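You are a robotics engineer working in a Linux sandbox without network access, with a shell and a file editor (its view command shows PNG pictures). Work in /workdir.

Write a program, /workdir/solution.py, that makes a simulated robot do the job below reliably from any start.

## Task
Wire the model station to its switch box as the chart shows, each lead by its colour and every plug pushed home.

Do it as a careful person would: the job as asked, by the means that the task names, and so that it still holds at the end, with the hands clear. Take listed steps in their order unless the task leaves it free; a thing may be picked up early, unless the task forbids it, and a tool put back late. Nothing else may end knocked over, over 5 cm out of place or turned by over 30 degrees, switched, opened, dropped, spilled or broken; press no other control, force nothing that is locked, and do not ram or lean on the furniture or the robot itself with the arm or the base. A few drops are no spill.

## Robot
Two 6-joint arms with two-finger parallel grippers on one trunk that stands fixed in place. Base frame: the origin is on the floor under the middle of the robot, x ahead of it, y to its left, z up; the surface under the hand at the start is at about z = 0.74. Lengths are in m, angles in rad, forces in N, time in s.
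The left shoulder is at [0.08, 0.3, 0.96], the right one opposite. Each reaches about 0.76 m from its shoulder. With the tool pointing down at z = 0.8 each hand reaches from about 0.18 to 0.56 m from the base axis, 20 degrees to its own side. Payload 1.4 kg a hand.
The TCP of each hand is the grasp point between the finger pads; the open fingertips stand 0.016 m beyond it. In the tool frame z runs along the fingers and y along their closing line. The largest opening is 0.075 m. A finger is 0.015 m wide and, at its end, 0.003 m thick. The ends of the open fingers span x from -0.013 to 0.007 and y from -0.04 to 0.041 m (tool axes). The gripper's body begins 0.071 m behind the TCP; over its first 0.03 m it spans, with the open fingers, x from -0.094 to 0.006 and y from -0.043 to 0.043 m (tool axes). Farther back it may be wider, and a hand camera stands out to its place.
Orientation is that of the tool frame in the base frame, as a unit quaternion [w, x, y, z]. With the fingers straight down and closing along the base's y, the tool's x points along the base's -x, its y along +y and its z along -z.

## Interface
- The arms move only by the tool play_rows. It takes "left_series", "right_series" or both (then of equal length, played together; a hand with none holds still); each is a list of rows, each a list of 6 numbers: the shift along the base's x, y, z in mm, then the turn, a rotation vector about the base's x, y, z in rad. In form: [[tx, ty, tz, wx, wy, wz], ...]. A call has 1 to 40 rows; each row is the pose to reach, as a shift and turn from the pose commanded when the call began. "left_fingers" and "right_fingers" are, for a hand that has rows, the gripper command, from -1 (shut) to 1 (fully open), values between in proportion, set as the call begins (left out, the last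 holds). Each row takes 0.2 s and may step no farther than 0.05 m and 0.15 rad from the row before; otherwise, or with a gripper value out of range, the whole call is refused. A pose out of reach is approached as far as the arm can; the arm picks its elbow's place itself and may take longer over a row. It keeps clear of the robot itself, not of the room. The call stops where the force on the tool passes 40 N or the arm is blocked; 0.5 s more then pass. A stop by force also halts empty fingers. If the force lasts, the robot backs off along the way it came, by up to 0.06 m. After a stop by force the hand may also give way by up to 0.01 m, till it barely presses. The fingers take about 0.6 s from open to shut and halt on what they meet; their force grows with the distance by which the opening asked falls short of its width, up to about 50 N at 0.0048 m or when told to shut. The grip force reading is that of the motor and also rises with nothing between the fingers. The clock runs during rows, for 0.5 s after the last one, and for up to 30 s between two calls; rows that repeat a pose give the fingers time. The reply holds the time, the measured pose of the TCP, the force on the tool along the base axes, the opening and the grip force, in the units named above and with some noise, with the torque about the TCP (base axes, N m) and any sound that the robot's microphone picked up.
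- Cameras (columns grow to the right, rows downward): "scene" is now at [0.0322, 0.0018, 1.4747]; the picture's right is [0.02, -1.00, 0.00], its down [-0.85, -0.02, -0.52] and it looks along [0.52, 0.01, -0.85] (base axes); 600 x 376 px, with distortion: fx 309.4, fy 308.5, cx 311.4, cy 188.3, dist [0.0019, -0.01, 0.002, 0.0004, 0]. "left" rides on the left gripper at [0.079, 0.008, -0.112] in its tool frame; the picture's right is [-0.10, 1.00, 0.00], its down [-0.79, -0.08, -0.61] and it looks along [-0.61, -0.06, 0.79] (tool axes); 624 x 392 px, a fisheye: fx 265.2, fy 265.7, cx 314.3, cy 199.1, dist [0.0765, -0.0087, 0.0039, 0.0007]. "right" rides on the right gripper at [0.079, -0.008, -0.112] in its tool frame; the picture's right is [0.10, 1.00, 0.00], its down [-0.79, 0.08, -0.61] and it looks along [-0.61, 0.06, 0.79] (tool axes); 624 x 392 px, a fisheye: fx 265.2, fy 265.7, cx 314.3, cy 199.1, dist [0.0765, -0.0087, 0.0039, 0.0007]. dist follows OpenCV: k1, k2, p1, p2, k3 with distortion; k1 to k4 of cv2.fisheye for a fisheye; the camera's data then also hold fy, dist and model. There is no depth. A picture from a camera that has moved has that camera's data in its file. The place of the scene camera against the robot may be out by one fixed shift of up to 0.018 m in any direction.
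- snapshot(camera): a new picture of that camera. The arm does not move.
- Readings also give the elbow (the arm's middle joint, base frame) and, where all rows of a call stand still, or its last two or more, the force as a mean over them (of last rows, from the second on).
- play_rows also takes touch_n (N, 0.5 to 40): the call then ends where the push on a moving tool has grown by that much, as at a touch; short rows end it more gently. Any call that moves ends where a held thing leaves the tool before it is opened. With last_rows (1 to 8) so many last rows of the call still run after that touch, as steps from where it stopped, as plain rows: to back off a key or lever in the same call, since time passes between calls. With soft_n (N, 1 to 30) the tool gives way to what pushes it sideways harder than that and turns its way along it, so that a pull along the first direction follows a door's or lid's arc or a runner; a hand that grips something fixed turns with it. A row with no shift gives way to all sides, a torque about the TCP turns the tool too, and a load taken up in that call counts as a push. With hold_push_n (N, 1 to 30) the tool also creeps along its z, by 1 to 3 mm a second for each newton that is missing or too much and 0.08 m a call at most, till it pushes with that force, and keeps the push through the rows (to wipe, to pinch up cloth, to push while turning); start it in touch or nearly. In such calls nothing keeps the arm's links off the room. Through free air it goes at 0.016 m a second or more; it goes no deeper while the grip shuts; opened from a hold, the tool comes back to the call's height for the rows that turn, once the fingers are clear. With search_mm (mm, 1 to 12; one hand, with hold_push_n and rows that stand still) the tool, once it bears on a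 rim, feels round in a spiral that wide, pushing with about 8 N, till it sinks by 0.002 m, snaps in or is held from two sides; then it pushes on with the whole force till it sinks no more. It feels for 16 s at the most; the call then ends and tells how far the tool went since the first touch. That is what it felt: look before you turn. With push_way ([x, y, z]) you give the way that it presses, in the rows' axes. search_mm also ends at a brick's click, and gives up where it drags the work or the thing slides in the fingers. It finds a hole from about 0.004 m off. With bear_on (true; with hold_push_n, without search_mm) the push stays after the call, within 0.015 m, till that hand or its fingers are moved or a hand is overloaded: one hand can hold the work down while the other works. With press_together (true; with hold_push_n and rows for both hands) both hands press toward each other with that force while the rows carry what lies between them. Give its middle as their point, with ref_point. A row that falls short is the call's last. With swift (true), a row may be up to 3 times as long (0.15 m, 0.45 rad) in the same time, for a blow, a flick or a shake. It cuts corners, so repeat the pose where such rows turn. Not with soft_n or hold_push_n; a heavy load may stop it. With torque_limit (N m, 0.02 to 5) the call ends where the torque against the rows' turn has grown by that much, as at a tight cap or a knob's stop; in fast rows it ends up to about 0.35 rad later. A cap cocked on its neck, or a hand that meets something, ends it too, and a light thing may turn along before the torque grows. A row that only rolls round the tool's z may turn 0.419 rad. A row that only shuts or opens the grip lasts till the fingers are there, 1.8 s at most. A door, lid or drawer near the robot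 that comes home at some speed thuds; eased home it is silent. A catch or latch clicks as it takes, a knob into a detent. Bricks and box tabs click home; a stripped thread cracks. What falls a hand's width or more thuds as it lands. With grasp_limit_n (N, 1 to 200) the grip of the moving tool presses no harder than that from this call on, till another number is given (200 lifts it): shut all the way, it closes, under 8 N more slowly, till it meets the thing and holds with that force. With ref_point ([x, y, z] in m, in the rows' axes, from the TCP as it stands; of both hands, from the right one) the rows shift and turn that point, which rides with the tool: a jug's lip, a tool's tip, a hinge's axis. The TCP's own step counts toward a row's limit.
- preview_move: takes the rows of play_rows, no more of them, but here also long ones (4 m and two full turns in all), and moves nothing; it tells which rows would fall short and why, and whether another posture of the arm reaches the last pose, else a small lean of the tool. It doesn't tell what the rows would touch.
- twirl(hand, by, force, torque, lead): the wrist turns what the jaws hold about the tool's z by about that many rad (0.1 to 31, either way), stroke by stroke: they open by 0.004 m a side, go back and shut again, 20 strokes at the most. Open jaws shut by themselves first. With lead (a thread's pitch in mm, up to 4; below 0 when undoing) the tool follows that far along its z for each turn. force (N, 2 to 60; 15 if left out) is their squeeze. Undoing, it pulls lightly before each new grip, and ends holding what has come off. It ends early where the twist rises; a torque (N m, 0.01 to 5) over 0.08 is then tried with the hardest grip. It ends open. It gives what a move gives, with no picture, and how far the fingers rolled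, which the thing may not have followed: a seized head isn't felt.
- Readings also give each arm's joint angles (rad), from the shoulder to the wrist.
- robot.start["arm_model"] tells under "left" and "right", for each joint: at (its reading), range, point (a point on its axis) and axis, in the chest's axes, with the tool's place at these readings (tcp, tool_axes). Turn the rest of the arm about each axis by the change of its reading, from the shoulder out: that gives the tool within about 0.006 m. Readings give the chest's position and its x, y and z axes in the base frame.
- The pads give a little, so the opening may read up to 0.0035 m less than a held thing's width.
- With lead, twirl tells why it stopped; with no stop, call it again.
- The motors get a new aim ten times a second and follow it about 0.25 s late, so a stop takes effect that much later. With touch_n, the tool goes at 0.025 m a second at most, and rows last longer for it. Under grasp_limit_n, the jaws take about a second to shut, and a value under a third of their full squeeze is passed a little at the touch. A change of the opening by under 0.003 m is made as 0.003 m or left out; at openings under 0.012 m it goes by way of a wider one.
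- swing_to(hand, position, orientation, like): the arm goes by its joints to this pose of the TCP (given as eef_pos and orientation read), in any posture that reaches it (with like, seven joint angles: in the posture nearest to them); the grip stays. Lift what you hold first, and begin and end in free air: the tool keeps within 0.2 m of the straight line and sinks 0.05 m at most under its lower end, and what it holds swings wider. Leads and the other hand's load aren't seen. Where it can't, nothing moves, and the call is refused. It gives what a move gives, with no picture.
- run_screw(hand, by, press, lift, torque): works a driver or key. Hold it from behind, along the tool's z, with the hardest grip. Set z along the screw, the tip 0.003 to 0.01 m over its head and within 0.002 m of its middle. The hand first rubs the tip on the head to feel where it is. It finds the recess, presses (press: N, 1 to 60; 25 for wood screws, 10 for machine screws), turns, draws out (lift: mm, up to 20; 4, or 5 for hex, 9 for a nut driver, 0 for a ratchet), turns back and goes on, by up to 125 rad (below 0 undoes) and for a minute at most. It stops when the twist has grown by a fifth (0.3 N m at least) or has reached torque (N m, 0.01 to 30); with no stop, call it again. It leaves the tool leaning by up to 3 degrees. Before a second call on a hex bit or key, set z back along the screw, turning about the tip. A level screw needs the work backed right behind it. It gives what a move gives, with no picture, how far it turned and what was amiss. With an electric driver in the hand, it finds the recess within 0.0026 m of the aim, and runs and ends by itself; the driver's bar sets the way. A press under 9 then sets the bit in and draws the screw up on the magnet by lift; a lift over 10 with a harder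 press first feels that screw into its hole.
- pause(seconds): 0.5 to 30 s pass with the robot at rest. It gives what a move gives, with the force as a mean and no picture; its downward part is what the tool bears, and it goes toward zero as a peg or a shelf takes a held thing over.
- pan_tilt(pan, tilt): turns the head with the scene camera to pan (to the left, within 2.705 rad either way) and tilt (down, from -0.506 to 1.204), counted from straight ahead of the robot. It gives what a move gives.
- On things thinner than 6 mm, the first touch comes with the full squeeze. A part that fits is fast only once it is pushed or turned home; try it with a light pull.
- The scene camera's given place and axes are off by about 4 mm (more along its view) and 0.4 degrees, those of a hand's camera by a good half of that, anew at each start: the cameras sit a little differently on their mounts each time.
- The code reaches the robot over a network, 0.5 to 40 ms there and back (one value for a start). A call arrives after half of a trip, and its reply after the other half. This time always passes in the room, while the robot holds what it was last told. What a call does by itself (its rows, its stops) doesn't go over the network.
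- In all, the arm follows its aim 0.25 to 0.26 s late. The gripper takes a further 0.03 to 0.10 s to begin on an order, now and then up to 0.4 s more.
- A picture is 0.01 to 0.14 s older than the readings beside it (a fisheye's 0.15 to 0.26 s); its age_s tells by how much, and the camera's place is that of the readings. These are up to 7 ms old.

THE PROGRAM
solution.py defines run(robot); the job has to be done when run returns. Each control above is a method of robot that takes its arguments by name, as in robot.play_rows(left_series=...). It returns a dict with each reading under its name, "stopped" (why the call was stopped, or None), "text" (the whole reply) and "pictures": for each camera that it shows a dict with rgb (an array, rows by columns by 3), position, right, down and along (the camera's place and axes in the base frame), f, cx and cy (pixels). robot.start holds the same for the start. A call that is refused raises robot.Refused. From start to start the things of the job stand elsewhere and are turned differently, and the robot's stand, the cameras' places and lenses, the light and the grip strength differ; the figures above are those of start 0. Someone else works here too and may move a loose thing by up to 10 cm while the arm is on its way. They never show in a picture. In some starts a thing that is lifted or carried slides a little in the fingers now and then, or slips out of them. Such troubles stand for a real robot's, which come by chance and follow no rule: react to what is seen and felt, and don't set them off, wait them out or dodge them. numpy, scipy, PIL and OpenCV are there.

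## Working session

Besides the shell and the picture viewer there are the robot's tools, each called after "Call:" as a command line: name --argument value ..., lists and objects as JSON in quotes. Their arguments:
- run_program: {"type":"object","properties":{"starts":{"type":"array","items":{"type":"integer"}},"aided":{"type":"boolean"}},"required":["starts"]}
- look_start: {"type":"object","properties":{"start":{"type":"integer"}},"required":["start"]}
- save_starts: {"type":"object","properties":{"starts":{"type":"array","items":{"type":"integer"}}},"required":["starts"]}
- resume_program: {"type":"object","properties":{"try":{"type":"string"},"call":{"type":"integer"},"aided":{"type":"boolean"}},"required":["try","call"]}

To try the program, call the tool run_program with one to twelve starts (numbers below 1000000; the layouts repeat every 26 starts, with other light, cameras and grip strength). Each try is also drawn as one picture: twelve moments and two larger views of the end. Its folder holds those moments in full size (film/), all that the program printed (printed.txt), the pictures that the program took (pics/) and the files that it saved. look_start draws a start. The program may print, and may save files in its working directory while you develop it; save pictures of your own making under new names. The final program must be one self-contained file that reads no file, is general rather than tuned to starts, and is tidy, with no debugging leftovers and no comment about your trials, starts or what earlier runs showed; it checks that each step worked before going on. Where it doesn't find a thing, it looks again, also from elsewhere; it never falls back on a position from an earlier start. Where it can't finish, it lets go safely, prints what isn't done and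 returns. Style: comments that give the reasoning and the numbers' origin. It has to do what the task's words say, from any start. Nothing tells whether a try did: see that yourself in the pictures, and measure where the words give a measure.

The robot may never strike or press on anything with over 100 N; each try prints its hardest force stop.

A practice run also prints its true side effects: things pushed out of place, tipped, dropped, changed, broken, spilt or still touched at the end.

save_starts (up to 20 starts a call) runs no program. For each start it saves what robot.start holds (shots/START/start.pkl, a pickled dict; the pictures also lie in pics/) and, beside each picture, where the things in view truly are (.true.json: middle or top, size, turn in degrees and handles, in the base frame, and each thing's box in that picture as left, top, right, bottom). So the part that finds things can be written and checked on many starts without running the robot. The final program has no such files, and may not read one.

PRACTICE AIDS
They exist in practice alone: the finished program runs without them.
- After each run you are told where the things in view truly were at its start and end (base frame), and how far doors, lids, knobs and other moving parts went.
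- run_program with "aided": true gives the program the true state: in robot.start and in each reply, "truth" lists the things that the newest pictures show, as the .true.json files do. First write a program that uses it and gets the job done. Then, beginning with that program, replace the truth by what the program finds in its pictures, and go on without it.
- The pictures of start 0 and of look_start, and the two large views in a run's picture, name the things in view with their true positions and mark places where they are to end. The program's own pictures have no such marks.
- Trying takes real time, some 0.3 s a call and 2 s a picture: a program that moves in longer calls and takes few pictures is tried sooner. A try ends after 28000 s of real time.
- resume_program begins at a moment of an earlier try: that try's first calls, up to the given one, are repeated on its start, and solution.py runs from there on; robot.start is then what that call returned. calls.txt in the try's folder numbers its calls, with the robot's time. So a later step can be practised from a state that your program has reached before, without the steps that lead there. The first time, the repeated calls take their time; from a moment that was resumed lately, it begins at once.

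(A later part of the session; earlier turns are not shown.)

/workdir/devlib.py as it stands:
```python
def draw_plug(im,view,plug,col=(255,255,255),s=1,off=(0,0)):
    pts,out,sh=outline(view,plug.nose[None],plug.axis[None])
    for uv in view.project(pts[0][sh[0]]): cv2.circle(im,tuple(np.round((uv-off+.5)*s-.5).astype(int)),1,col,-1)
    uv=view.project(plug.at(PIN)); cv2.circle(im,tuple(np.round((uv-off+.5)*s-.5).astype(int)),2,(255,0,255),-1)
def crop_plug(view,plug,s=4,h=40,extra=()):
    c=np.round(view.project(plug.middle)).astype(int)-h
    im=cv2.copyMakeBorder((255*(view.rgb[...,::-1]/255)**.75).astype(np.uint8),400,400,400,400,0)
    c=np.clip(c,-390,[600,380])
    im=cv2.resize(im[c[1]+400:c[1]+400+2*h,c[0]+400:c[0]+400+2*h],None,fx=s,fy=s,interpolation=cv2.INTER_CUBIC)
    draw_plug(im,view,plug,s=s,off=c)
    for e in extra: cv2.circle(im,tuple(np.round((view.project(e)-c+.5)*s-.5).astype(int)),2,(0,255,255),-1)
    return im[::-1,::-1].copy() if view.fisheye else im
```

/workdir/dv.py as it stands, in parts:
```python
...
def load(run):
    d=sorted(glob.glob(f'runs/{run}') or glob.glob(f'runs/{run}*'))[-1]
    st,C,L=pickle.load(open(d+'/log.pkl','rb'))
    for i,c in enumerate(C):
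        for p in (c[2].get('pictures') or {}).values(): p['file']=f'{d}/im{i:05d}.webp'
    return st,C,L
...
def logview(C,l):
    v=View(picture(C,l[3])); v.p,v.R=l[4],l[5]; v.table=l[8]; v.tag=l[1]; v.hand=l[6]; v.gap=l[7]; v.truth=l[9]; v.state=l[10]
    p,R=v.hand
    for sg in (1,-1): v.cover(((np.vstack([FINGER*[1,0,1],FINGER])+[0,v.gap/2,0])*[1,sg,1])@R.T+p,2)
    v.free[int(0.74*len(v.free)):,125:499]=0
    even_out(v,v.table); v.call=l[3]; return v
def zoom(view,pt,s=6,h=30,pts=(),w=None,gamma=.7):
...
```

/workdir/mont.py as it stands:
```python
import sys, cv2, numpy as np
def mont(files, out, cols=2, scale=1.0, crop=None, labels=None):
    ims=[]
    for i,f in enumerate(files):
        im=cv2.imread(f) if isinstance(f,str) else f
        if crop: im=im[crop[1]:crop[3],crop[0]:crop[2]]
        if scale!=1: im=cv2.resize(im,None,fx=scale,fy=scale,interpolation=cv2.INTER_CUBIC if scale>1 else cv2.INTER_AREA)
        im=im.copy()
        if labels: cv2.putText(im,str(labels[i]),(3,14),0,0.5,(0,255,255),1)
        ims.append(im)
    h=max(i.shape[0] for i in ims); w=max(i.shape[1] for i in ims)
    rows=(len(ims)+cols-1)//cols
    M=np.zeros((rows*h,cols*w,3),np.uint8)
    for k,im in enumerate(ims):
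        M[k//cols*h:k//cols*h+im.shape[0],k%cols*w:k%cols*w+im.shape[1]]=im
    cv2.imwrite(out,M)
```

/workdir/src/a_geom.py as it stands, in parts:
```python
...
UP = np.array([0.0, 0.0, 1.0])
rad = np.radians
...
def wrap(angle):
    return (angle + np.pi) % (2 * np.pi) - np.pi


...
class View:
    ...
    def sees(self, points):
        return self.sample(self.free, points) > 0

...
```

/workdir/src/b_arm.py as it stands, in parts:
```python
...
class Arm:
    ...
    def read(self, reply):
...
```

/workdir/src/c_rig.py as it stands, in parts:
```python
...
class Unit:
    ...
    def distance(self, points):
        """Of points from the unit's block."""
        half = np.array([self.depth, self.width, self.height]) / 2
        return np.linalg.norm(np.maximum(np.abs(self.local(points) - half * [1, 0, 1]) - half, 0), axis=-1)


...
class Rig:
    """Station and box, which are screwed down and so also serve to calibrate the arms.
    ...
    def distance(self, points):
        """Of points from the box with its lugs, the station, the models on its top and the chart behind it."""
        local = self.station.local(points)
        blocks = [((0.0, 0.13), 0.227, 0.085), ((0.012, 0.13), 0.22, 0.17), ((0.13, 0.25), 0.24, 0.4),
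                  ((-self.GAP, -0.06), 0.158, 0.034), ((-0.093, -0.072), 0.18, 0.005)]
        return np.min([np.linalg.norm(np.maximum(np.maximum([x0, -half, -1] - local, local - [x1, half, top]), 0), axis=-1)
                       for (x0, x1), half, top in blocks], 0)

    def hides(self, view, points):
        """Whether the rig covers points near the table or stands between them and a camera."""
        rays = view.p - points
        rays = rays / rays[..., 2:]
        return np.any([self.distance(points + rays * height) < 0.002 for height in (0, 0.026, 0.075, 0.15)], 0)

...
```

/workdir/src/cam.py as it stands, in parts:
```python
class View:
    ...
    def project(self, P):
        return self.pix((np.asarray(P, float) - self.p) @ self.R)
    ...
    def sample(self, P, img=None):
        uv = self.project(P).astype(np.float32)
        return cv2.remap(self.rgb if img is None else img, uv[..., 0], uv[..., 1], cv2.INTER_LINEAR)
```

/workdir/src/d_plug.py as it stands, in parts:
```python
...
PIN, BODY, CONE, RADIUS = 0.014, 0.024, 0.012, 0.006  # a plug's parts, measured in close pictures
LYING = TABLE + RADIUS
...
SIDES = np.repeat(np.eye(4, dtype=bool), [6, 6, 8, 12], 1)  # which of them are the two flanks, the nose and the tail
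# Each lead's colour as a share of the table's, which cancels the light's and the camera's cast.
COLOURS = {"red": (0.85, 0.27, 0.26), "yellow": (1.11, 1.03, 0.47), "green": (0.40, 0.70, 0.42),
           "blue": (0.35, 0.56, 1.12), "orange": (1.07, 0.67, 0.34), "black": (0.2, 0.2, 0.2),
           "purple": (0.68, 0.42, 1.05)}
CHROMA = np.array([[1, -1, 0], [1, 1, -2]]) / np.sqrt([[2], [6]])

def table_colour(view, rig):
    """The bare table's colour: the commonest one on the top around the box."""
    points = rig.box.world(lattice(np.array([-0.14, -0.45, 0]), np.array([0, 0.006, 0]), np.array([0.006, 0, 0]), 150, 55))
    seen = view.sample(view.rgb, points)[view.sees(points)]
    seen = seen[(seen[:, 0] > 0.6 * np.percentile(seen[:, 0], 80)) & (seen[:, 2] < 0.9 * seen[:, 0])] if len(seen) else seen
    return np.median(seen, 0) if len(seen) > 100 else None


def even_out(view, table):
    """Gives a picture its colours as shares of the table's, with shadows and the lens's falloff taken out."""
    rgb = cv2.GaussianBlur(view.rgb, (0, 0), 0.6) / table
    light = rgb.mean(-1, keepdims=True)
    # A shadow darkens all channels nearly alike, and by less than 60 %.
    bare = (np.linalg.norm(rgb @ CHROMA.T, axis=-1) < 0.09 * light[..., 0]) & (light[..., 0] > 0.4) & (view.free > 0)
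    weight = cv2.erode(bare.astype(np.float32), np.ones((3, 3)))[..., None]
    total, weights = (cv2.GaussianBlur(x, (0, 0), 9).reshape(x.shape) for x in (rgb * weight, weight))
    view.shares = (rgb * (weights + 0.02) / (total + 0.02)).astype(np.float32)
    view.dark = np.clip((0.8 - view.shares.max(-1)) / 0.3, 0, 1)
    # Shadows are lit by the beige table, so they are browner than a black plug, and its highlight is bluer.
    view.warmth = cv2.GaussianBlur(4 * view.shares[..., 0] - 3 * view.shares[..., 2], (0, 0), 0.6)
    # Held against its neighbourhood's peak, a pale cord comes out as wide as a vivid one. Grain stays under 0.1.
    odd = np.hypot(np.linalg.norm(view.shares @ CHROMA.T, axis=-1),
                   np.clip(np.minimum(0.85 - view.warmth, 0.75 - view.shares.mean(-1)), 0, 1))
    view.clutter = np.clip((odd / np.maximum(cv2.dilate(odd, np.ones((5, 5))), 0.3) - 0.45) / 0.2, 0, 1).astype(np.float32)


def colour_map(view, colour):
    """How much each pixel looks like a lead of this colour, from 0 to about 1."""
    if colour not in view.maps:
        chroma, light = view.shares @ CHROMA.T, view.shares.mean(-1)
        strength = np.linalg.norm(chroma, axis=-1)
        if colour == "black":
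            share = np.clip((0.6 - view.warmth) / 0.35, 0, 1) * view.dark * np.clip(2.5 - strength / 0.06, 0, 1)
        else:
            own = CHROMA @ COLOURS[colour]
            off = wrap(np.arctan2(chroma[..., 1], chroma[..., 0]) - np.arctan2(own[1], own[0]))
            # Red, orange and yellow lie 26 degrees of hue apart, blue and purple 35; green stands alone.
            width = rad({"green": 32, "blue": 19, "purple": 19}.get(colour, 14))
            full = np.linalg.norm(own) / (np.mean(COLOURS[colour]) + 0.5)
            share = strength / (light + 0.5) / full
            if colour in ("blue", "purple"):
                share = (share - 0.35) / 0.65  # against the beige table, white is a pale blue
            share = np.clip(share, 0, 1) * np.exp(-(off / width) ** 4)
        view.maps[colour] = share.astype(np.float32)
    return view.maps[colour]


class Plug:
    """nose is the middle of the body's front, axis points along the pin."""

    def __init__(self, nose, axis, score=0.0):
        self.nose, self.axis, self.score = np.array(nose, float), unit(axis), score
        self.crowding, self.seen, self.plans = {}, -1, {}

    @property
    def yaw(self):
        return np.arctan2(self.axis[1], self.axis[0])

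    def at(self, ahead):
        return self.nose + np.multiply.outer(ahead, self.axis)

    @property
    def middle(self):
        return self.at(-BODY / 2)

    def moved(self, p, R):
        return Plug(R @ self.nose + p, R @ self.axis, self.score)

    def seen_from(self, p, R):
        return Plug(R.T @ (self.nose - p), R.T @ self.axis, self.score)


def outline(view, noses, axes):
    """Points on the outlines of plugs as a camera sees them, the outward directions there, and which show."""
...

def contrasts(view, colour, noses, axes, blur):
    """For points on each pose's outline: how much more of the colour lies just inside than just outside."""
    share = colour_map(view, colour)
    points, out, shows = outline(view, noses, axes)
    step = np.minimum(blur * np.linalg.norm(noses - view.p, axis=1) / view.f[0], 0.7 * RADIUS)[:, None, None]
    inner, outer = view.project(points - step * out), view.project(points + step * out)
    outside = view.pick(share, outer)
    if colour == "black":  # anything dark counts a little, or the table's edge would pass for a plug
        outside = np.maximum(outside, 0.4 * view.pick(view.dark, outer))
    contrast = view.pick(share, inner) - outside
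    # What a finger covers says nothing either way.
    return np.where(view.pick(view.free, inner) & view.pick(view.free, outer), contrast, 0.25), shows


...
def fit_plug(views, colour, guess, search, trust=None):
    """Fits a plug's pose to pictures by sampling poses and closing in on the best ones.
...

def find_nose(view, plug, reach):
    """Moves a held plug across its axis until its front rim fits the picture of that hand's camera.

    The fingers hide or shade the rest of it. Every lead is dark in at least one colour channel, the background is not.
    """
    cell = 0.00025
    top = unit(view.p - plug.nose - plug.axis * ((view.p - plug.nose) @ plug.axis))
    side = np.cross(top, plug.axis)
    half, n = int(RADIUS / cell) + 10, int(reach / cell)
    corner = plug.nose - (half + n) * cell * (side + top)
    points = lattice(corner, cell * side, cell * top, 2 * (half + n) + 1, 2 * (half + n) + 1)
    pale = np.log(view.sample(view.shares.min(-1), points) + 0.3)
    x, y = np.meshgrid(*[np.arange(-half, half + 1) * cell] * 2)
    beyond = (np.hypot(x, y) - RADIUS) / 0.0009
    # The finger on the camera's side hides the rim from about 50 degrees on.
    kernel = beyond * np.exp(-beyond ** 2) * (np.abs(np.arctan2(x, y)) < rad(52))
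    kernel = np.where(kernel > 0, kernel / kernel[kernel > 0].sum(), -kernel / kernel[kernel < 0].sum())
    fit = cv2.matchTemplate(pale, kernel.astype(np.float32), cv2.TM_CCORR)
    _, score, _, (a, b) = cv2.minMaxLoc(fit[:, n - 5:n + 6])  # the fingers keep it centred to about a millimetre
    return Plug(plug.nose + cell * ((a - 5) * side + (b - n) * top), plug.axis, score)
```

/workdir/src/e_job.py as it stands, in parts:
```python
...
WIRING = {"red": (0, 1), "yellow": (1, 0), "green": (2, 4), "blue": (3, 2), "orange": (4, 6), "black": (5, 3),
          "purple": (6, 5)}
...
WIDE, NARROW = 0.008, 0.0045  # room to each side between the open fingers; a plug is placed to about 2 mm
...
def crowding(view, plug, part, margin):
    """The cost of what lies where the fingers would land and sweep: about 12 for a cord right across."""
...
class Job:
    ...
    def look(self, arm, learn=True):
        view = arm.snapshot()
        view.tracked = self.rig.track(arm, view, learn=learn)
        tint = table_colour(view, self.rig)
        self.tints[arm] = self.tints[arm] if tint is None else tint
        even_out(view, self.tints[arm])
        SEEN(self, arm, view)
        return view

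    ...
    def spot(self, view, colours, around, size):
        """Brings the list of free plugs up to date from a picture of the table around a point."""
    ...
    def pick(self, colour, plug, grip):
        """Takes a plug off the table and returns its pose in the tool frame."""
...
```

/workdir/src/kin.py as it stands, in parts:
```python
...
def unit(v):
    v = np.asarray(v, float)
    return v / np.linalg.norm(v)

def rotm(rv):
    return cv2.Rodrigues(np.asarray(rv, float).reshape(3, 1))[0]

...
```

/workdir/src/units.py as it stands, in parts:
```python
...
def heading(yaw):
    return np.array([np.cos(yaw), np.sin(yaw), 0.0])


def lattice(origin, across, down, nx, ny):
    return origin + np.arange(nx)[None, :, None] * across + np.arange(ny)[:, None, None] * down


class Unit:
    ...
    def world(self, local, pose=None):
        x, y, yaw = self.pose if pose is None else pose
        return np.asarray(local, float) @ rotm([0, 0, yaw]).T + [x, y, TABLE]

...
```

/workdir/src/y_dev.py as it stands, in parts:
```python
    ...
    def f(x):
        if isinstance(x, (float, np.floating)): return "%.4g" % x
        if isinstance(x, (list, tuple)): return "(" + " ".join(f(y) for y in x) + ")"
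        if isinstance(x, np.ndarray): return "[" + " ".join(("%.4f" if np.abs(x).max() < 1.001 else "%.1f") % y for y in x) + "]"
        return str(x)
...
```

```bash
cd /workdir && cat > t48.py <<'E'
# consensus plug poses for the static photo runs
from dv import *
import re
out={}
for d in sorted(glob.glob('runs/018_*')):
    run=d[5:]; P={}
    for col in COLOURS:
        pl=[]
        for l in open(d+'/dev.txt'):
            m=re.match(r'(\d+) spot '+col+r' (.*)',l)
            if m: pl+=[tuple(map(float,x)) for x in re.findall(r'\[([-\d.]+) ([-\d.]+) [\d.]+\] (-?\d+) ([\d.]+)',m.group(2))]
        pl=np.array(pl).reshape(-1,4); got=[]
        while len(pl) and len(got)<2:
            D=np.linalg.norm(pl[:,None,:2]-pl[None,:,:2],axis=-1)<0.012
            k=(D@pl[:,3]**2).argmax(); g=pl[D[k]]; pl=pl[~D[k]]
            b=g[g[:,3].argmax()]; got.append((*np.median(g[:,:2],0),b[2],len(g),b[3]))
        P[col]=got
        if len(got)<2 or abs(np.hypot(got[0][0]-got[1][0],got[0][1]-got[1][1])-.04)>.006 or abs(got[0][2]-got[1][2])>15: print(run,col,np.round(got,3).tolist())
    out[run]=P
pickle.dump(out,open('cons.pkl','wb'))
E
python t48.py; cat > t49.py <<'E'
from dv import *
cons=pickle.load(open('cons.pkl','rb'))
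ims=[];labs=[]
for run in cons:
    st,C,L=load(run); rig=Rig([None,None])
    im=np.full((300,300,3),255,np.uint8)
    for l in [l for l in L if l[0]=='view'][11:]:
        v=logview(C,l); rig.station.pose,rig.box.pose=l[10][:3],l[10][3:6]
        pts=rig.box.world(lattice(np.array([-0.13,-0.48,0.003]),np.array([0,0.002,0]),np.array([0.002,0,0]),480,200))
        ok=v.sees(pts)&(np.linalg.norm(pts-v.p,axis=-1)<.28); pts=pts[ok]
        pts=pts[~np.any([rig.hides(v,pts+o) for o in ([.015,.015,0],[-.015,.015,0],[.015,-.015,0],[-.015,-.015,0])],0)]
        if len(pts)<10: continue
        pts=pts[:32000]
        c=v.sample(cv2.GaussianBlur(v.rgb,(0,0),.6),pts)
        u=np.log((c+3)/v.table)@CHROMA.T
        ij=np.clip((u*[1,-1]*130+[120,150]).astype(int),0,299); im[ij[:,1],ij[:,0]]=c[:,::-1]
    cv2.circle(im,(120,150),2,(0,0,0),-1)
    ims.append(im); labs.append(run[9:]+' %s'%np.round(v.table).astype(int))
mont(ims,'v/a.png',5,.9,labels=labs)
E
python t49.py
```

```text
018_start16 orange [[0.248, -0.147, 95.0, 6.0, 0.8]]
018_start2 black [[0.475, -0.116, 74.0, 8.0, 0.95], [0.514, -0.126, -110.0, 5.0, 0.49]]
```

View /workdir/v/a.png

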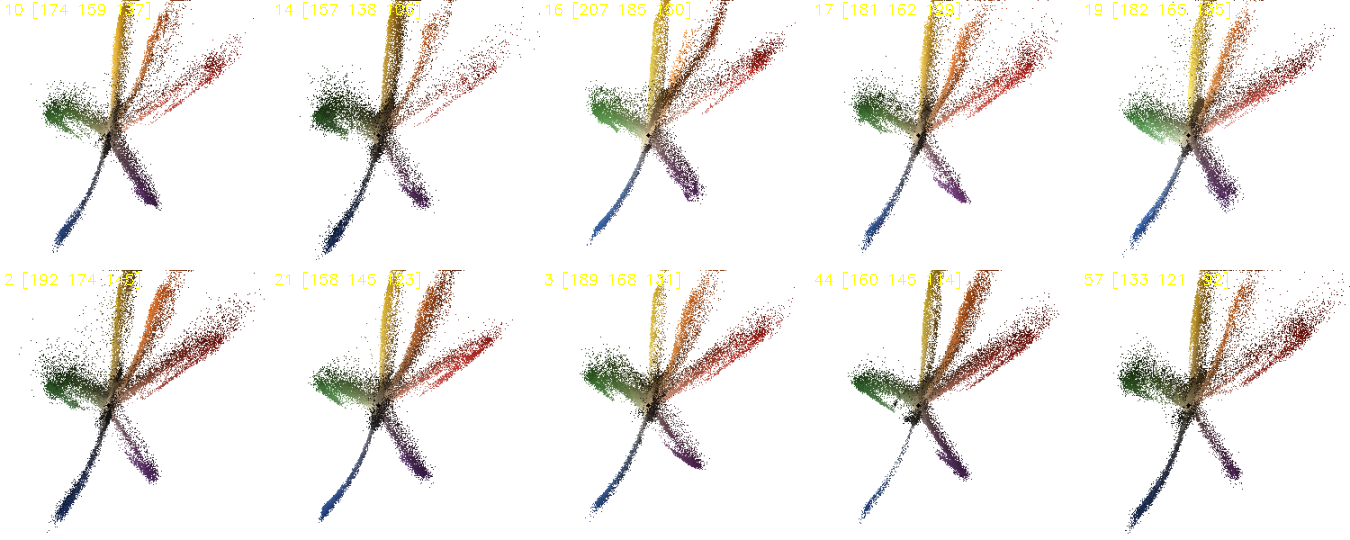

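```bash
cd /workdir && cat > t50.py <<'E'
# labelled instances: (run, call, colour, plug) refined per view; pixel samples
from dv import *
cons=pickle.load(open('cons.pkl','rb'))
cons['018_start16']['orange'].append((0.208,-0.148,95,1,1)); cons['018_start2']['black'][1]=(0.514,-0.126,72,1,1)
pickle.dump(cons,open('cons2.pkl','wb'))
inst=[]; PX={c:[] for c in list(COLOURS)+['table']}
for run in cons:
    st,C,L=load(run); rig=Rig([None,None])
    for l in [l for l in L if l[0]=='view']:
        v=logview(C,l); rig.station.pose,rig.box.pose=l[10][:3],l[10][3:6]
        lg=np.log((cv2.GaussianBlur(v.rgb,(0,0),.6)+3)/(v.table+3)).astype(np.float32)
        for col,pl in cons[run].items():
            for x,y,yaw,*_ in pl:
                a=heading(rad(yaw)); g=Plug(np.array([x,y,LYING])+a*BODY/2,a); ray=v.p-g.middle; d=np.linalg.norm(ray)
                line=g.at(np.linspace(-.04,.008,5))
                if d>.3 or ray[2]<.45*d or not v.sees(line).all() or rig.hides(v,line).any(): continue
                p=fit_plug([v],col,g,(0.003,0.003,1e-4,0.03,1e-3))
                inst.append((run,l[3],col,p.nose,p.axis,p.score,d,ray[2]/d))
                if d<.25 and p.score>.3:
                    side=unit(np.cross(a,ray))
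                    PX[col].append(v.sample(lg,p.at(np.linspace(-.021,-.003,5))[:,None]+np.linspace(-.0042,.0042,5)[:,None]*side).reshape(-1,3))
                    ring=(p.at(np.linspace(-.021,.003,5))[:,None]+np.array([-.015,-.011,-.0085,.0085,.011,.015])[:,None]*side).reshape(-1,3)
                    PX['table'].append(v.sample(lg,ring)[v.sees(ring)])
pickle.dump((inst,{c:np.vstack(x) for c,x in PX.items()}),open('inst.pkl','wb'))
print(len(inst))
E
time python t50.py; cat > t51.py <<'E'
from dv import *
inst,PX=pickle.load(open('inst.pkl','rb'))
T=PX['table']; u=T@CHROMA.T; L=T[:,1]
for lo in np.arange(-1.8,0.3,0.3):
    k=(L>lo)&(L<lo+.3)
    if k.sum()>20: print(round(lo,1),k.sum(),np.percentile(u[k],[10,50,90],axis=0).T.round(2).tolist())
e=unit([.3,1]); A=np.array([[e[1],-e[0]],e])@CHROMA; print(A)
cols={'red':(0,0,255),'yellow':(0,200,200),'green':(0,160,0),'blue':(255,0,0),'orange':(0,128,255),'purple':(200,0,150),'table':(170,170,170),'black':(0,0,0)}
a=np.full((500,500,3),255,np.uint8); b=a.copy()
for c in cols:
    X=PX[c]; w=X@A.T
    ij=np.clip((w*[1,-.5]*260+[200,330]).astype(int),0,499); a[ij[:,1],ij[:,0]]=cols[c]
    ang=np.degrees(np.arctan2(w[:,1]*.5,w[:,0])); ang=(ang+60)%360-60
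    print(c,np.median(w,0).round(2),np.percentile(ang,[2,10,50,90,98]).round(),np.percentile(np.hypot(w[:,0],w[:,1]*.5),[5,50,95]).round(2),np.median(X,0).round(2))
    if c in('table','black','blue'):
        ij=np.clip((np.c_[X[:,1]*130+440,250-w[:,1]*330]).astype(int),0,499); b[ij[:,1],ij[:,0]]=cols[c]
mont([a,b],'v/a.png',2,1)
E
python t51.py
```

```text
986
-1.8 182 [[-0.23, 0.12, 0.21], [-0.07, 0.23, 0.4]]
-1.5 358 [[0.03, 0.11, 0.18], [0.08, 0.23, 0.34]]
-1.2 571 [[0.04, 0.08, 0.15], [0.11, 0.18, 0.28]]
-0.9 997 [[0.02, 0.05, 0.09], [0.09, 0.14, 0.21]]
-0.6 2703 [[0.01, 0.03, 0.05], [0.04, 0.08, 0.13]]
-0.3 9503 [[-0.01, 0.0, 0.02], [0.0, 0.03, 0.06]]
0.0 3638 [[-0.02, -0.0, 0.01], [-0.04, -0.01, 0.02]]
[[ 0.56   -0.7946  0.2346]
 [ 0.5942  0.1878 -0.7821]]
red [0.66 0.76] [20. 23. 28. 32. 35.] [0.46 0.77 0.93] [-0.22 -1.46 -1.49]
yellow [-0.16  0.85] [103. 107. 112. 116. 118.] [0.26 0.46 0.59] [ 0.08 -0.03 -1.05]
green [-0.46  0.03] [167. 172. 178. 185. 189.] [0.29 0.46 0.56] [-1.09 -0.47 -0.99]
blue [-0.11 -0.86] [248. 250. 256. 261. 264.] [0.33 0.45 0.52] [-1.38 -0.85 -0.13]
orange [0.14 0.89] [57. 63. 70. 76. 81.] [0.26 0.47 0.61] [ 0.07 -0.48 -1.21]
purple [ 0.46 -0.39] [-31. -28. -23. -19. -16.] [0.35 0.5  0.59] [-0.71 -1.18 -0.32]
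table [-0.    0.03] [-28.  52.  97. 231. 284.] [0.   0.02 0.12] [-0.12 -0.13 -0.17]
black [ 0.03 -0.07] [-58. -51.  54. 293. 299.] [0.02 0.06 0.09] [-1.54 -1.58 -1.51]
real	1m9.112s
user	1m8.112s
sys	0m0.369s
```

View /workdir/v/a.png

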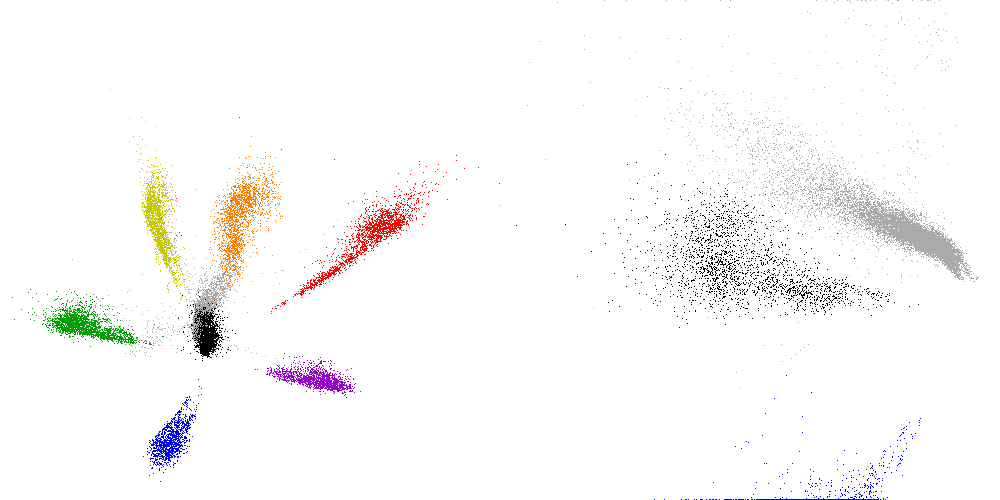

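```bash
cd /workdir && cp src/d_plug.py src_v3/d_plug_old.py && python - <<'E'
s=open('/workdir/src/d_plug.py').read()
a=s.index("# Each lead's colour as a share"); b=s.index("def table_colour")
s=s[:a]+'''# Colours are logarithms of the shares of the table's colour, which cancels the camera's cast. Light that comes off
# the beige table, as in shadows, shifts the second of these two coordinates only.
CHROMA = np.array([[0.56, -0.795, 0.235], [0.297, 0.094, -0.391]])
# Each lead's hue in that plane and half the way to its nearest neighbour's (degrees).
HUES = {"purple": (-12, 22), "red": (26, 20), "orange": (68, 22), "yellow": (112, 22), "green": (176, 32),
        "blue": (254, 38)}


'''+s[b:]
a=s.index("def even_out"); b=s.index("class Plug")
s=s[:a]+'''def sort_colours(view, table):
    """Gives a picture a map for each lead: how much each pixel looks like it, from 0 to 1."""
    view.shares = ((cv2.GaussianBlur(view.rgb, (0, 0), 0.6) + 3) / (table + 3)).astype(np.float32)
    logs = np.log(view.shares)
    pink, warm = np.moveaxis(logs @ CHROMA.T.astype(np.float32), -1, 0)
    dark = np.maximum(-logs.max(-1), 0)
    # Without colour is all from white and black, at -0.08, to the bare table, which grows warmer the darker it is.
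    shade = 0.11 * dark
    warmer = warm - np.clip(warm, -0.08, shade)
    # Leads have a strength of 0.4 or more, and a third of that where a pixel is half table.
    vivid = np.clip((np.hypot(pink, warmer) - 0.04) / 0.18, 0, 1)
    hue = np.arctan2(warmer, pink)
    view.maps = {colour: vivid * np.clip((width - np.degrees(np.abs(wrap(hue - np.float32(rad(own)))))) / 10 + 0.5, 0, 1)
                 for colour, (own, width) in HUES.items()}
    cold = cv2.GaussianBlur(shade - warm, (0, 0), 0.6)
    view.maps["black"] = np.clip((cold - 0.025) / 0.075, 0, 1) * np.clip(dark / 0.25 - 1, 0, 1) * np.clip(2 - 3 * vivid, 0, 1)
    view.clutter = np.clip(np.maximum(vivid, view.maps["black"]) / 0.3 - 1, 0, 1)


'''+s[b:]
s=s.replace("colour_map(view, colour)","view.maps[colour]")
open('/workdir/src/d_plug.py','w').write(s)
s=open('/workdir/dv.py').read()
s=s.replace("even_out(","sort_colours(")+'''
COLOURS=['red','yellow','green','blue','orange','black','purple']
def colour_map(v,c): return v.maps[c]
def false(v):
    pal={'red':(255,0,0),'yellow':(255,255,0),'green':(0,200,0),'blue':(0,60,255),'orange':(255,128,0),'purple':(200,0,255),'black':(0,0,0)}
    out=np.full(v.rgb.shape,200.,np.float32)
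    for c,p in pal.items(): out+=v.maps[c][...,None]*(np.array(p)-out)
    return out
'''
open('/workdir/dv.py','w').write(s)
E
sed -i 's/even_out(/sort_colours(/' src/e_job.py
cat > t52.py <<'E'
from dv import *
inst,PX=pickle.load(open('inst.pkl','rb'))
rng=np.random.default_rng(int(sys.argv[1])); ims=[];ims2=[]
sel=[]
for col,n in (('black',7),('purple',2),('orange',3),('blue',1),('red',1),('green',1),('yellow',1)):
    I=sorted([i for i in inst if i[2]==col and i[6]<.25],key=lambda i:i[5]); I=I[:len(I)//2]
    sel+=[I[k] for k in rng.choice(len(I),n,replace=False)]
for run,call,col,nose,axis,sc,d,el in sel:
    st,C,L=load(run); l=[l for l in L if l[0]=='view' and l[3]==call][0]; v=logview(C,l); p=Plug(nose,axis)
    ims.append(zoom(v,p.middle,3,28)); v.rgb=false(v); ims2.append(zoom(v,p.middle,3,28,gamma=1))
mont(ims[:8]+ims2[:8]+ims[8:]+ims2[8:],'v/a.png',8,1)
E
python t52.py 0
```

```text
(no output)
```

View /workdir/v/a.png

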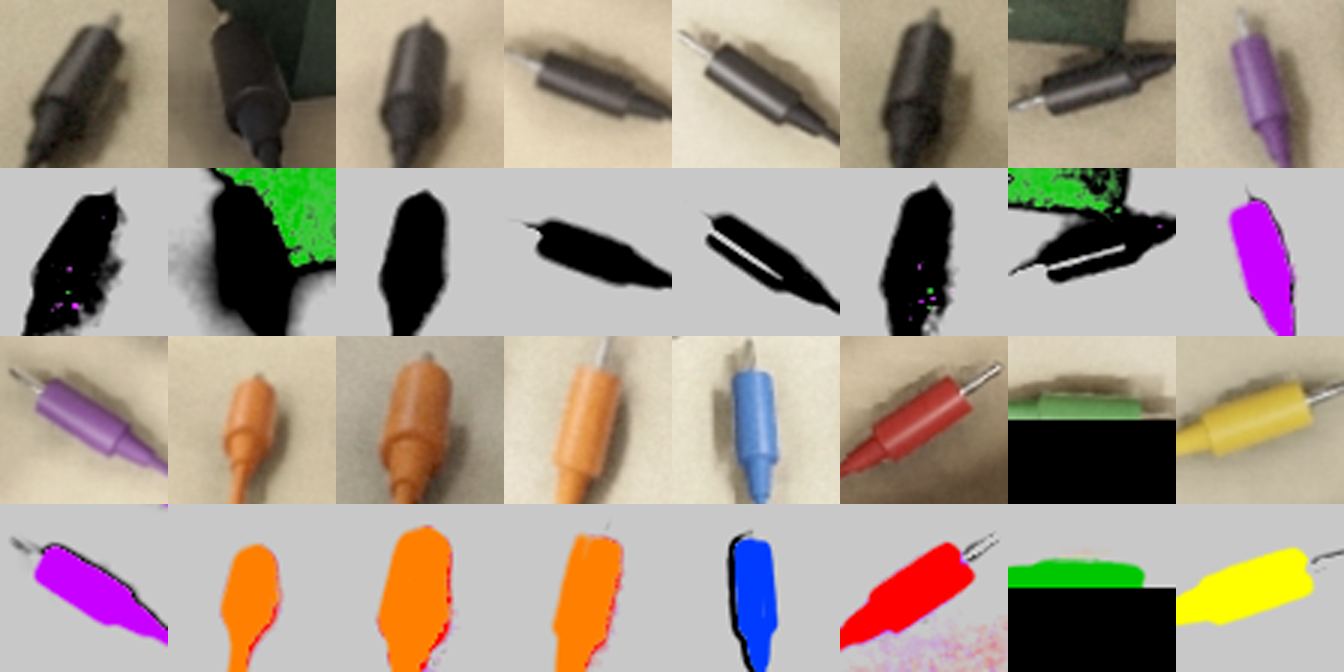

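```bash
cd /workdir && python - <<'E'
s=open('/workdir/src/d_plug.py').read()
a=s.index("    hue = np.arctan2(warmer"); b=s.index("class Plug")
s=s[:a]+'''    hue = np.arctan2((warm + warmer) / 2, pink)
    view.maps = {colour: vivid * np.clip((width - np.degrees(np.abs(wrap(hue - np.float32(rad(own)))))) / 10 + 0.5, 0, 1)
                 for colour, (own, width) in HUES.items()}
    # A black plug is 0.2 colder than a shadow that is as dark. Closing fills in its highlight.
    black = (np.clip((cv2.GaussianBlur(shade - warm, (0, 0), 0.6) - 0.05) / 0.1, 0, 1) * np.clip(dark / 0.25 - 1, 0, 1)
             * np.clip(2 - 4 * cv2.GaussianBlur(vivid, (0, 0), 1), 0, 1))
    view.maps["black"] = cv2.morphologyEx(black, cv2.MORPH_CLOSE, np.ones((5, 5)))
    view.clutter = np.clip(np.maximum(vivid, view.maps["black"]) / 0.25 - 1.6, 0, 1)


'''+s[b:]
s=s.replace('''    def at(self, ahead):''','''    @property
    def pitch(self):
        return np.arcsin(self.axis[2])

    def at(self, ahead):''')
s=s.replace('''    def moved(self, p, R):''','''    def reversed(self):
        return Plug(self.at(-BODY), -self.axis)

    def moved(self, p, R):''')
a=s.index("def contrasts("); b=s.index("def find_nose")
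s=s[:a]+'''def rest_height(pitch):
    """Of the middle of a plug that its springy cord tips over its rim, or farther onto its pin or tail."""
    cos, sin = np.cos(pitch), np.abs(np.sin(pitch))
    return np.maximum(RADIUS * cos + BODY / 2 * sin, 0.002 * cos + (BODY / 2 + PIN) * sin)


def contrasts(view, colour, noses, axes, blur):
    """For points on each pose's outline: how much more of the colour lies just inside than just outside."""
    share = view.maps[colour]
    points, out, shows = outline(view, noses, axes)
    step = np.minimum(blur * np.linalg.norm(noses - view.p, axis=1) / view.f[0], 0.7 * RADIUS)[:, None, None]
    inner, outer = view.project(points - step * out), view.project(points + step * out)
    contrast = view.pick(share, inner) - view.pick(share, outer)
    # What a finger covers says nothing either way.
    return np.where(view.pick(view.free, inner) & view.pick(view.free, outer), contrast, 0.3), shows


def filling(view, colour, noses, axes):
    """How much of each pose's body has the colour."""
    side = unit(np.cross(axes, noses - view.p))
    along, across = (x.reshape(-1, 1) for x in np.meshgrid(np.linspace(-0.02, -0.004, 4), [-0.0035, 0, 0.0035]))
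    return view.sample(view.maps[colour], noses[:, None] + along * axes[:, None] + across * side[:, None]).mean(1)


def outline_scores(view, colour, noses, axes, blur, shows=None):
    contrast, showing = contrasts(view, colour, noses, axes, blur)
    counts = showing if shows is None else shows
    return 0.75 * (contrast * counts).sum(1) / counts.sum(1) + 0.25 * filling(view, colour, noses, axes)


def plug_score(view, colour, nose, axis):
    """From 0 to 1. A cord fits some sides of the outline, but does not fill it; a large thing has no outline."""
    (contrast,), (shows,) = contrasts(view, colour, nose[None], axis[None], 2)
    sides = [contrast[side & shows].mean() for side in SIDES if (side & shows).any()]
    return float(np.mean(sides) * (0.3 + 0.7 * filling(view, colour, nose[None], axis[None])[0]))


def fit_plug(views, colour, guess, search, trust=None):
    """Fits a plug's pose to pictures by sampling poses and closing in on the best ones.

    search and trust are spreads about the guess: along, sideways, up (m), yaw, pitch (rad). The first is where to
    look; the second what is known beforehand, which settles what one picture cannot show, such as the distance.
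    """
    random = np.random.default_rng(0)
    search = np.array(search, float)
    trust = search * 4 if trust is None else np.array(trust, float)
    frame = rotm(-guess.yaw * UP)

    def poses(x):
        pitch = guess.pitch + x[:, 4]
        axes = heading(guess.yaw + x[:, 3], pitch)
        rise = rest_height(pitch) - rest_height(guess.pitch)
        return guess.middle + x[:, :3] @ frame + rise[:, None] * UP + axes * BODY / 2, axes

    mean, spread, shows = np.zeros(5), np.diag(search ** 2), {}
    for blur, count in ((4, 1500), (3, 600), (2.5, 400), (2, 300)) + ((1.4, 300),) * 5:
        x = np.vstack([mean, mean + random.standard_normal((count, 5)) @ np.linalg.cholesky(spread + 1e-14 * np.eye(5)).T])
        if blur < 2 and not shows:
            shows = {view: outline(view, *poses(x[:1]))[2].repeat(count + 1, 0) for view in views}
        scores = sum(outline_scores(view, colour, *poses(x), blur, shows.get(view)) for view in views)
        best = x[np.argsort(0.01 * ((x / trust) ** 2).sum(1) - scores)[:24]]
        mean, spread = best.mean(0), 2 * np.cov(best.T) + 0.02 * np.diag(np.diag(spread))
    nose, axis = poses(mean[None])
    return Plug(nose[0], axis[0], np.mean([plug_score(view, colour, nose[0], axis[0]) for view in views]))


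def tail_evidence(view, colour, plug):
    """Colour behind a plug, where its cone must be, less colour where its bare pin must be."""
    share, beyond = view.maps[colour], np.linspace(0.004, 0.016, 7)
    return float(view.sample(share, plug.at(-BODY - beyond)).mean() - view.sample(share, plug.at(beyond)).mean())


def fit_either_way(view, colour, guess, search, trust=None, bias=0.0):
    """Fits a plug as guessed and turned end for end, which wins only if it is better by bias."""
    both = [fit_plug([view], colour, way, search, trust) for way in (guess, guess.reversed())]
    merits = [plug.score + 0.3 * tail_evidence(view, colour, plug) for plug in both]
    return both[int(merits[1] > merits[0] + bias)]


def spot_plugs(view, colour, points, useful):
    """The plugs of a colour that lie on the useful part of a level lattice of points."""
    cell, half = points[0, 1, 0] - points[0, 0, 0], 14
    share = view.sample(view.maps[colour], points)
    share[~view.sees(points)] = 0.4 if colour == "black" else 0
    x, y = np.meshgrid(*[np.arange(-half, half + 1) * cell] * 2)
    yaws = rad(np.arange(0, 180, 15))
    fits = []
    for yaw in yaws:
        along, across = np.abs(x * np.cos(yaw) + y * np.sin(yaw)), np.abs(y * np.cos(yaw) - x * np.sin(yaw))
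        body = (along < BODY / 2) & (across < RADIUS - 0.001)
        flanks = (along < BODY / 2 + 0.004) & (across > RADIUS + 0.002) & (across < RADIUS + 0.007)
        ends = (along > BODY / 2 + 0.006) & (along < BODY / 2 + 0.012) & (across < RADIUS + 0.002)
        kernel = body / body.sum() - 0.7 * flanks / flanks.sum() - 0.3 * ends / ends.sum()
        fits.append(cv2.filter2D(share, -1, kernel.astype(np.float32)))
    best = np.max(fits, 0) * useful
    peaks = np.argwhere((best > 0.33) & (best == cv2.dilate(best.astype(np.float64), np.ones((7, 7)))))
    plugs = []
    for j, i in sorted(peaks, key=lambda peak: -best[tuple(peak)])[:5]:
        axis = heading(yaws[np.argmax([fit[j, i] for fit in fits])])
        plug = fit_either_way(view, colour, Plug(points[j, i] + axis * BODY / 2, axis), (0.003, 0.002, 1e-4, 0.15, 1e-3))
        if colour == "black":  # much else is black, but has neither a cord nor bare table around it
            ring = plug.middle + 0.025 * heading(rad(np.arange(0, 360, 10)))
            plug.score -= (max(view.sample(view.clutter * view.free, ring).mean() - 0.3, 0)
                           + max(0.3 - tail_evidence(view, colour, plug), 0))
        plugs.append(plug)
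    return [plug for plug in plugs if plug.score > 0.4]


'''+s[b:]
open('/workdir/src/d_plug.py','w').write(s)
E
cat > t53.py <<'E'
from dv import *
from multiprocessing import Pool
cv2.setNumThreads(1)
exec(open('src/e_job.py').read())
inst,PX=pickle.load(open('inst.pkl','rb')); cons=pickle.load(open('cons2.pkl','rb'))
got=[]
def NOTE(*a):
    if a[0]=='spot': got.append(a[1:])
def work(run):
    st,C,L=load(run); out=[]
    class R_: start=st
    j=Job(R_)
    for l in [l for l in L if l[0]=='view'][int(sys.argv[1])::2]:
        v=logview(C,l); j.rig.state=l[10]; got.clear()
        c=v.p+(v.R[:,2]*1.0-v.R[:,1]*.4)*.2
        for col in WIRING: j.loose[col]=[]
        j.spot(v,list(WIRING),c,0.5)
        for col in WIRING:
            G=[(np.array([x,y,LYING]),heading(rad(yaw))) for x,y,yaw,*_ in cons[run][col]]
            for p in j.loose[col]:
                e,a=min((np.linalg.norm(m-p.middle),a@p.axis) for m,a in G)
                out.append(('fp' if e>.013 else 'flip' if a<.9 else 'ok',run,l[3],col,p.nose,p.axis,p.score,p.seen,p.crowding['body',WIDE],e))
            for i in inst:
                if i[:3]==(run,l[3],col):
                    q=Plug(i[3],i[4])
                    if np.abs(q.middle-c)[:2].max()<.22 and not any(np.linalg.norm(p.middle-q.middle)<.012 for p in j.loose[col]): out.append(('miss',run,l[3],col,q.nose,q.axis,i[5],0,0,0))
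    return out
if __name__=='__main__':
    R=sum(Pool(2).map(work,list(cons)),[]); pickle.dump(R,open('res.pkl','wb'))
    for col in WIRING:
        print(col,*[(k,len(s),np.percentile(s,[0,5,50,100]).round(2).tolist()) for k in ('ok','flip','fp','miss') for s in [[r[6] for r in R if r[3]==col and r[0]==k]] if s])
E
cat > t54.py <<'E'
from dv import *
R=pickle.load(open('res.pkl','rb'))
R=[r for r in R if eval(sys.argv[1])]; R.sort(key=lambda r:-r[6]); print(len(R))
ims=[];ims2=[];labs=[]
for k,run,call,col,nose,axis,sc,seen,cr,e in R[:24]:
    st,C,L=load(run); l=[l for l in L if l[0]=='view' and l[3]==call][0]; v=logview(C,l); p=Plug(nose,axis)
    o,_,sh=outline(v,p.nose[None],p.axis[None])
    im=zoom(v,p.middle,3,28,o[0][sh[0]][::2]); v.rgb=false(v); ims.append(np.vstack([im,zoom(v,p.middle,3,28,gamma=1)])); labs.append(f'{k} {col[:3]} {run[9:]}/{call} {sc:.2f}')
mont(ims,'v/a.png',8,.95,labels=labs)
E
time OMP_NUM_THREADS=1 python t53.py 0; python t54.py "r[0]!='ok'"
```

```text
red ('ok', 98, [0.5, 0.55, 0.89, 0.99]) ('flip', 1, [0.52, 0.52, 0.52, 0.52])
yellow ('ok', 111, [0.42, 0.77, 0.91, 1.0]) ('flip', 1, [0.56, 0.56, 0.56, 0.56])
green ('ok', 132, [0.53, 0.69, 0.97, 1.0]) ('flip', 1, [0.42, 0.42, 0.42, 0.42]) ('fp', 7, [0.44, 0.44, 0.49, 0.77])
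blue ('ok', 79, [0.45, 0.67, 0.99, 1.0]) ('flip', 1, [0.87, 0.87, 0.87, 0.87])
orange ('ok', 93, [0.41, 0.54, 0.87, 1.0]) ('flip', 1, [0.53, 0.53, 0.53, 0.53]) ('fp', 1, [0.55, 0.55, 0.55, 0.55])
black ('ok', 97, [0.45, 0.52, 0.78, 0.97]) ('flip', 3, [0.54, 0.56, 0.71, 0.72]) ('fp', 56, [0.4, 0.41, 0.49, 0.62])
purple ('ok', 98, [0.59, 0.67, 0.97, 1.0]) ('flip', 3, [0.4, 0.4, 0.41, 0.58])
75
real	2m6.717s
user	3m32.529s
sys	0m0.419s
```

View /workdir/v/a.png

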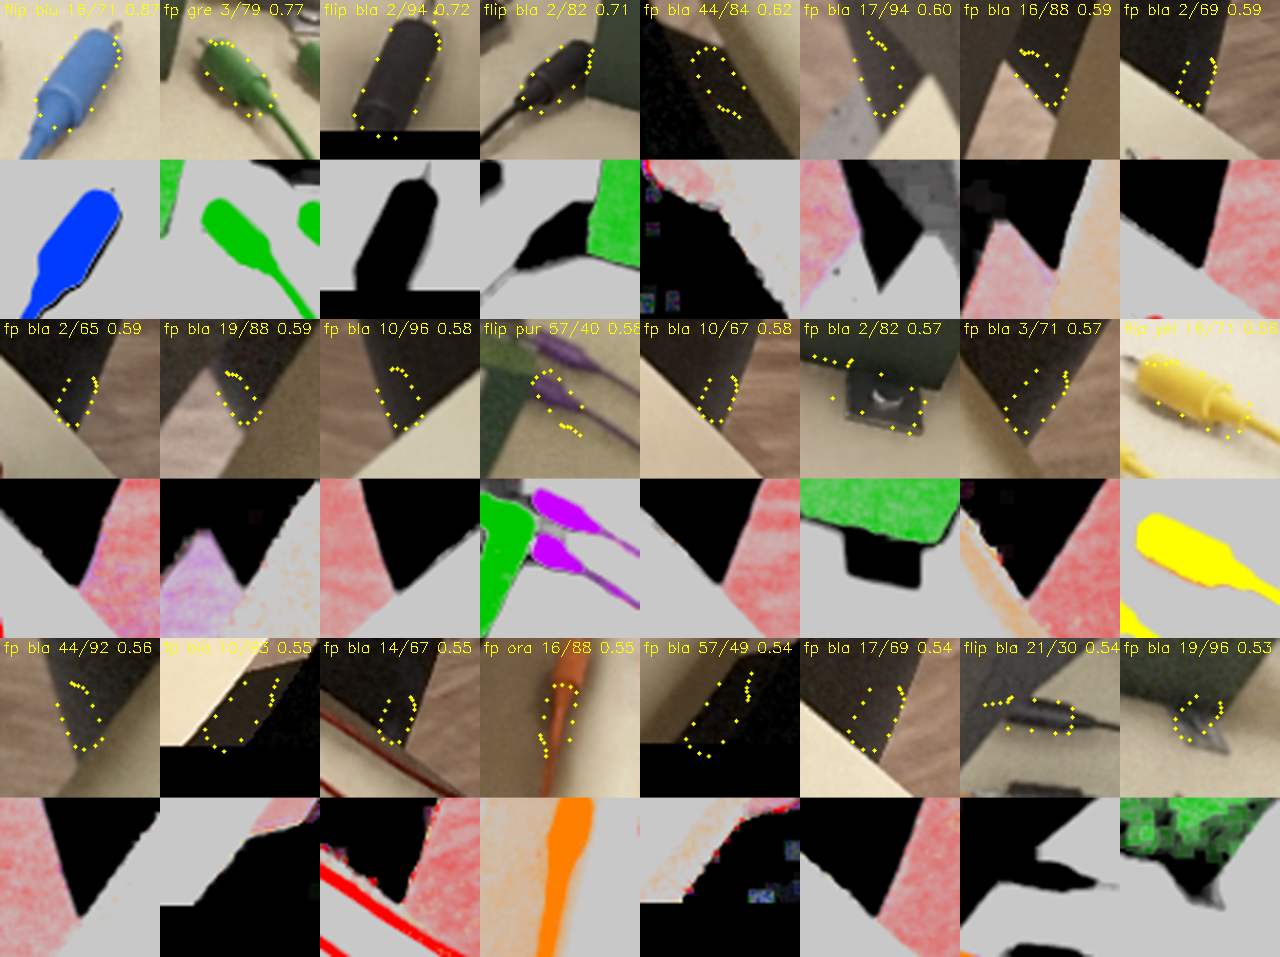

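```bash
cd /workdir && python - <<'E'
import pickle,numpy as np
from dv import *
R=pickle.load(open('res.pkl','rb'))
for r in R:
    if r[0]=='fp' and r[3]=='black' and (r[1][9:],r[2]) in (('2',82),('19',96)):
        st,C,L=load(r[1]); l=[l for l in L if l[0]=='view' and l[3]==r[2]][0]; print(Plug(r[4],r[5]).middle[:2]-l[10][:2],r[6])
s=open('/workdir/src/d_plug.py').read()
a=s.index('        if colour == "black":  # much else'); b=s.index("        plugs.append(plug)\n    return [plug")
s=s[:a]+'''        if colour == "black":  # much else is black, but is larger or has no cord
            ring = plug.middle + 0.026 * heading(rad(np.arange(0, 360, 10)))
            plug.score -= (2 * max(view.sample(view.maps[colour] * view.free, ring).mean() - 0.06, 0)
                           + 0.5 * max(1 - view.sample((1 - view.clutter) * view.free, ring).mean() - 0.3, 0)
                           + max(0.3 - tail_evidence(view, colour, plug), 0))
'''+s[b:]
open('/workdir/src/d_plug.py','w').write(s)
s=open('/workdir/src/c_rig.py').read()
s=s.replace("((-0.093, -0.072), 0.18, 0.005)]","((-0.093, -0.072), 0.18, 0.005), ((0.054, 0.076), 0.249, 0.005)]").replace("from the box with its lugs, the station, the models on its top and the chart behind it","from the station, the models on its top, the chart behind it, the box, and the lugs of both")
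open('/workdir/src/c_rig.py','w').write(s)
E
time OMP_NUM_THREADS=1 python t53.py 1; python t54.py "r[0]!='ok' and r[6]>.5 or r[0]=='ok' and r[7]==0 and (r[6]<.6 or r[8]>2)"
```

```text
[ 0.0859 -0.2419] 0.5308781862258911
[ 0.0964 -0.2489] 0.5711291432380676
red ('ok', 100, [0.42, 0.55, 0.88, 1.0])
yellow ('ok', 107, [0.53, 0.76, 0.93, 1.0]) ('flip', 1, [0.62, 0.62, 0.62, 0.62])
green ('ok', 130, [0.41, 0.6, 0.96, 1.0]) ('flip', 1, [0.44, 0.44, 0.44, 0.44]) ('fp', 2, [1.0, 1.0, 1.0, 1.0])
blue ('ok', 80, [0.57, 0.71, 0.99, 1.0])
orange ('ok', 89, [0.42, 0.58, 0.88, 0.97]) ('flip', 1, [0.55, 0.55, 0.55, 0.55]) ('fp', 1, [0.42, 0.42, 0.42, 0.42])
black ('ok', 90, [0.42, 0.46, 0.77, 0.99]) ('flip', 2, [0.64, 0.65, 0.71, 0.78]) ('fp', 8, [0.41, 0.41, 0.47, 0.53])
purple ('ok', 98, [0.42, 0.75, 0.97, 1.0]) ('fp', 3, [0.52, 0.57, 0.97, 0.97])
56
real	2m9.016s
user	3m33.422s
sys	0m0.478s
```

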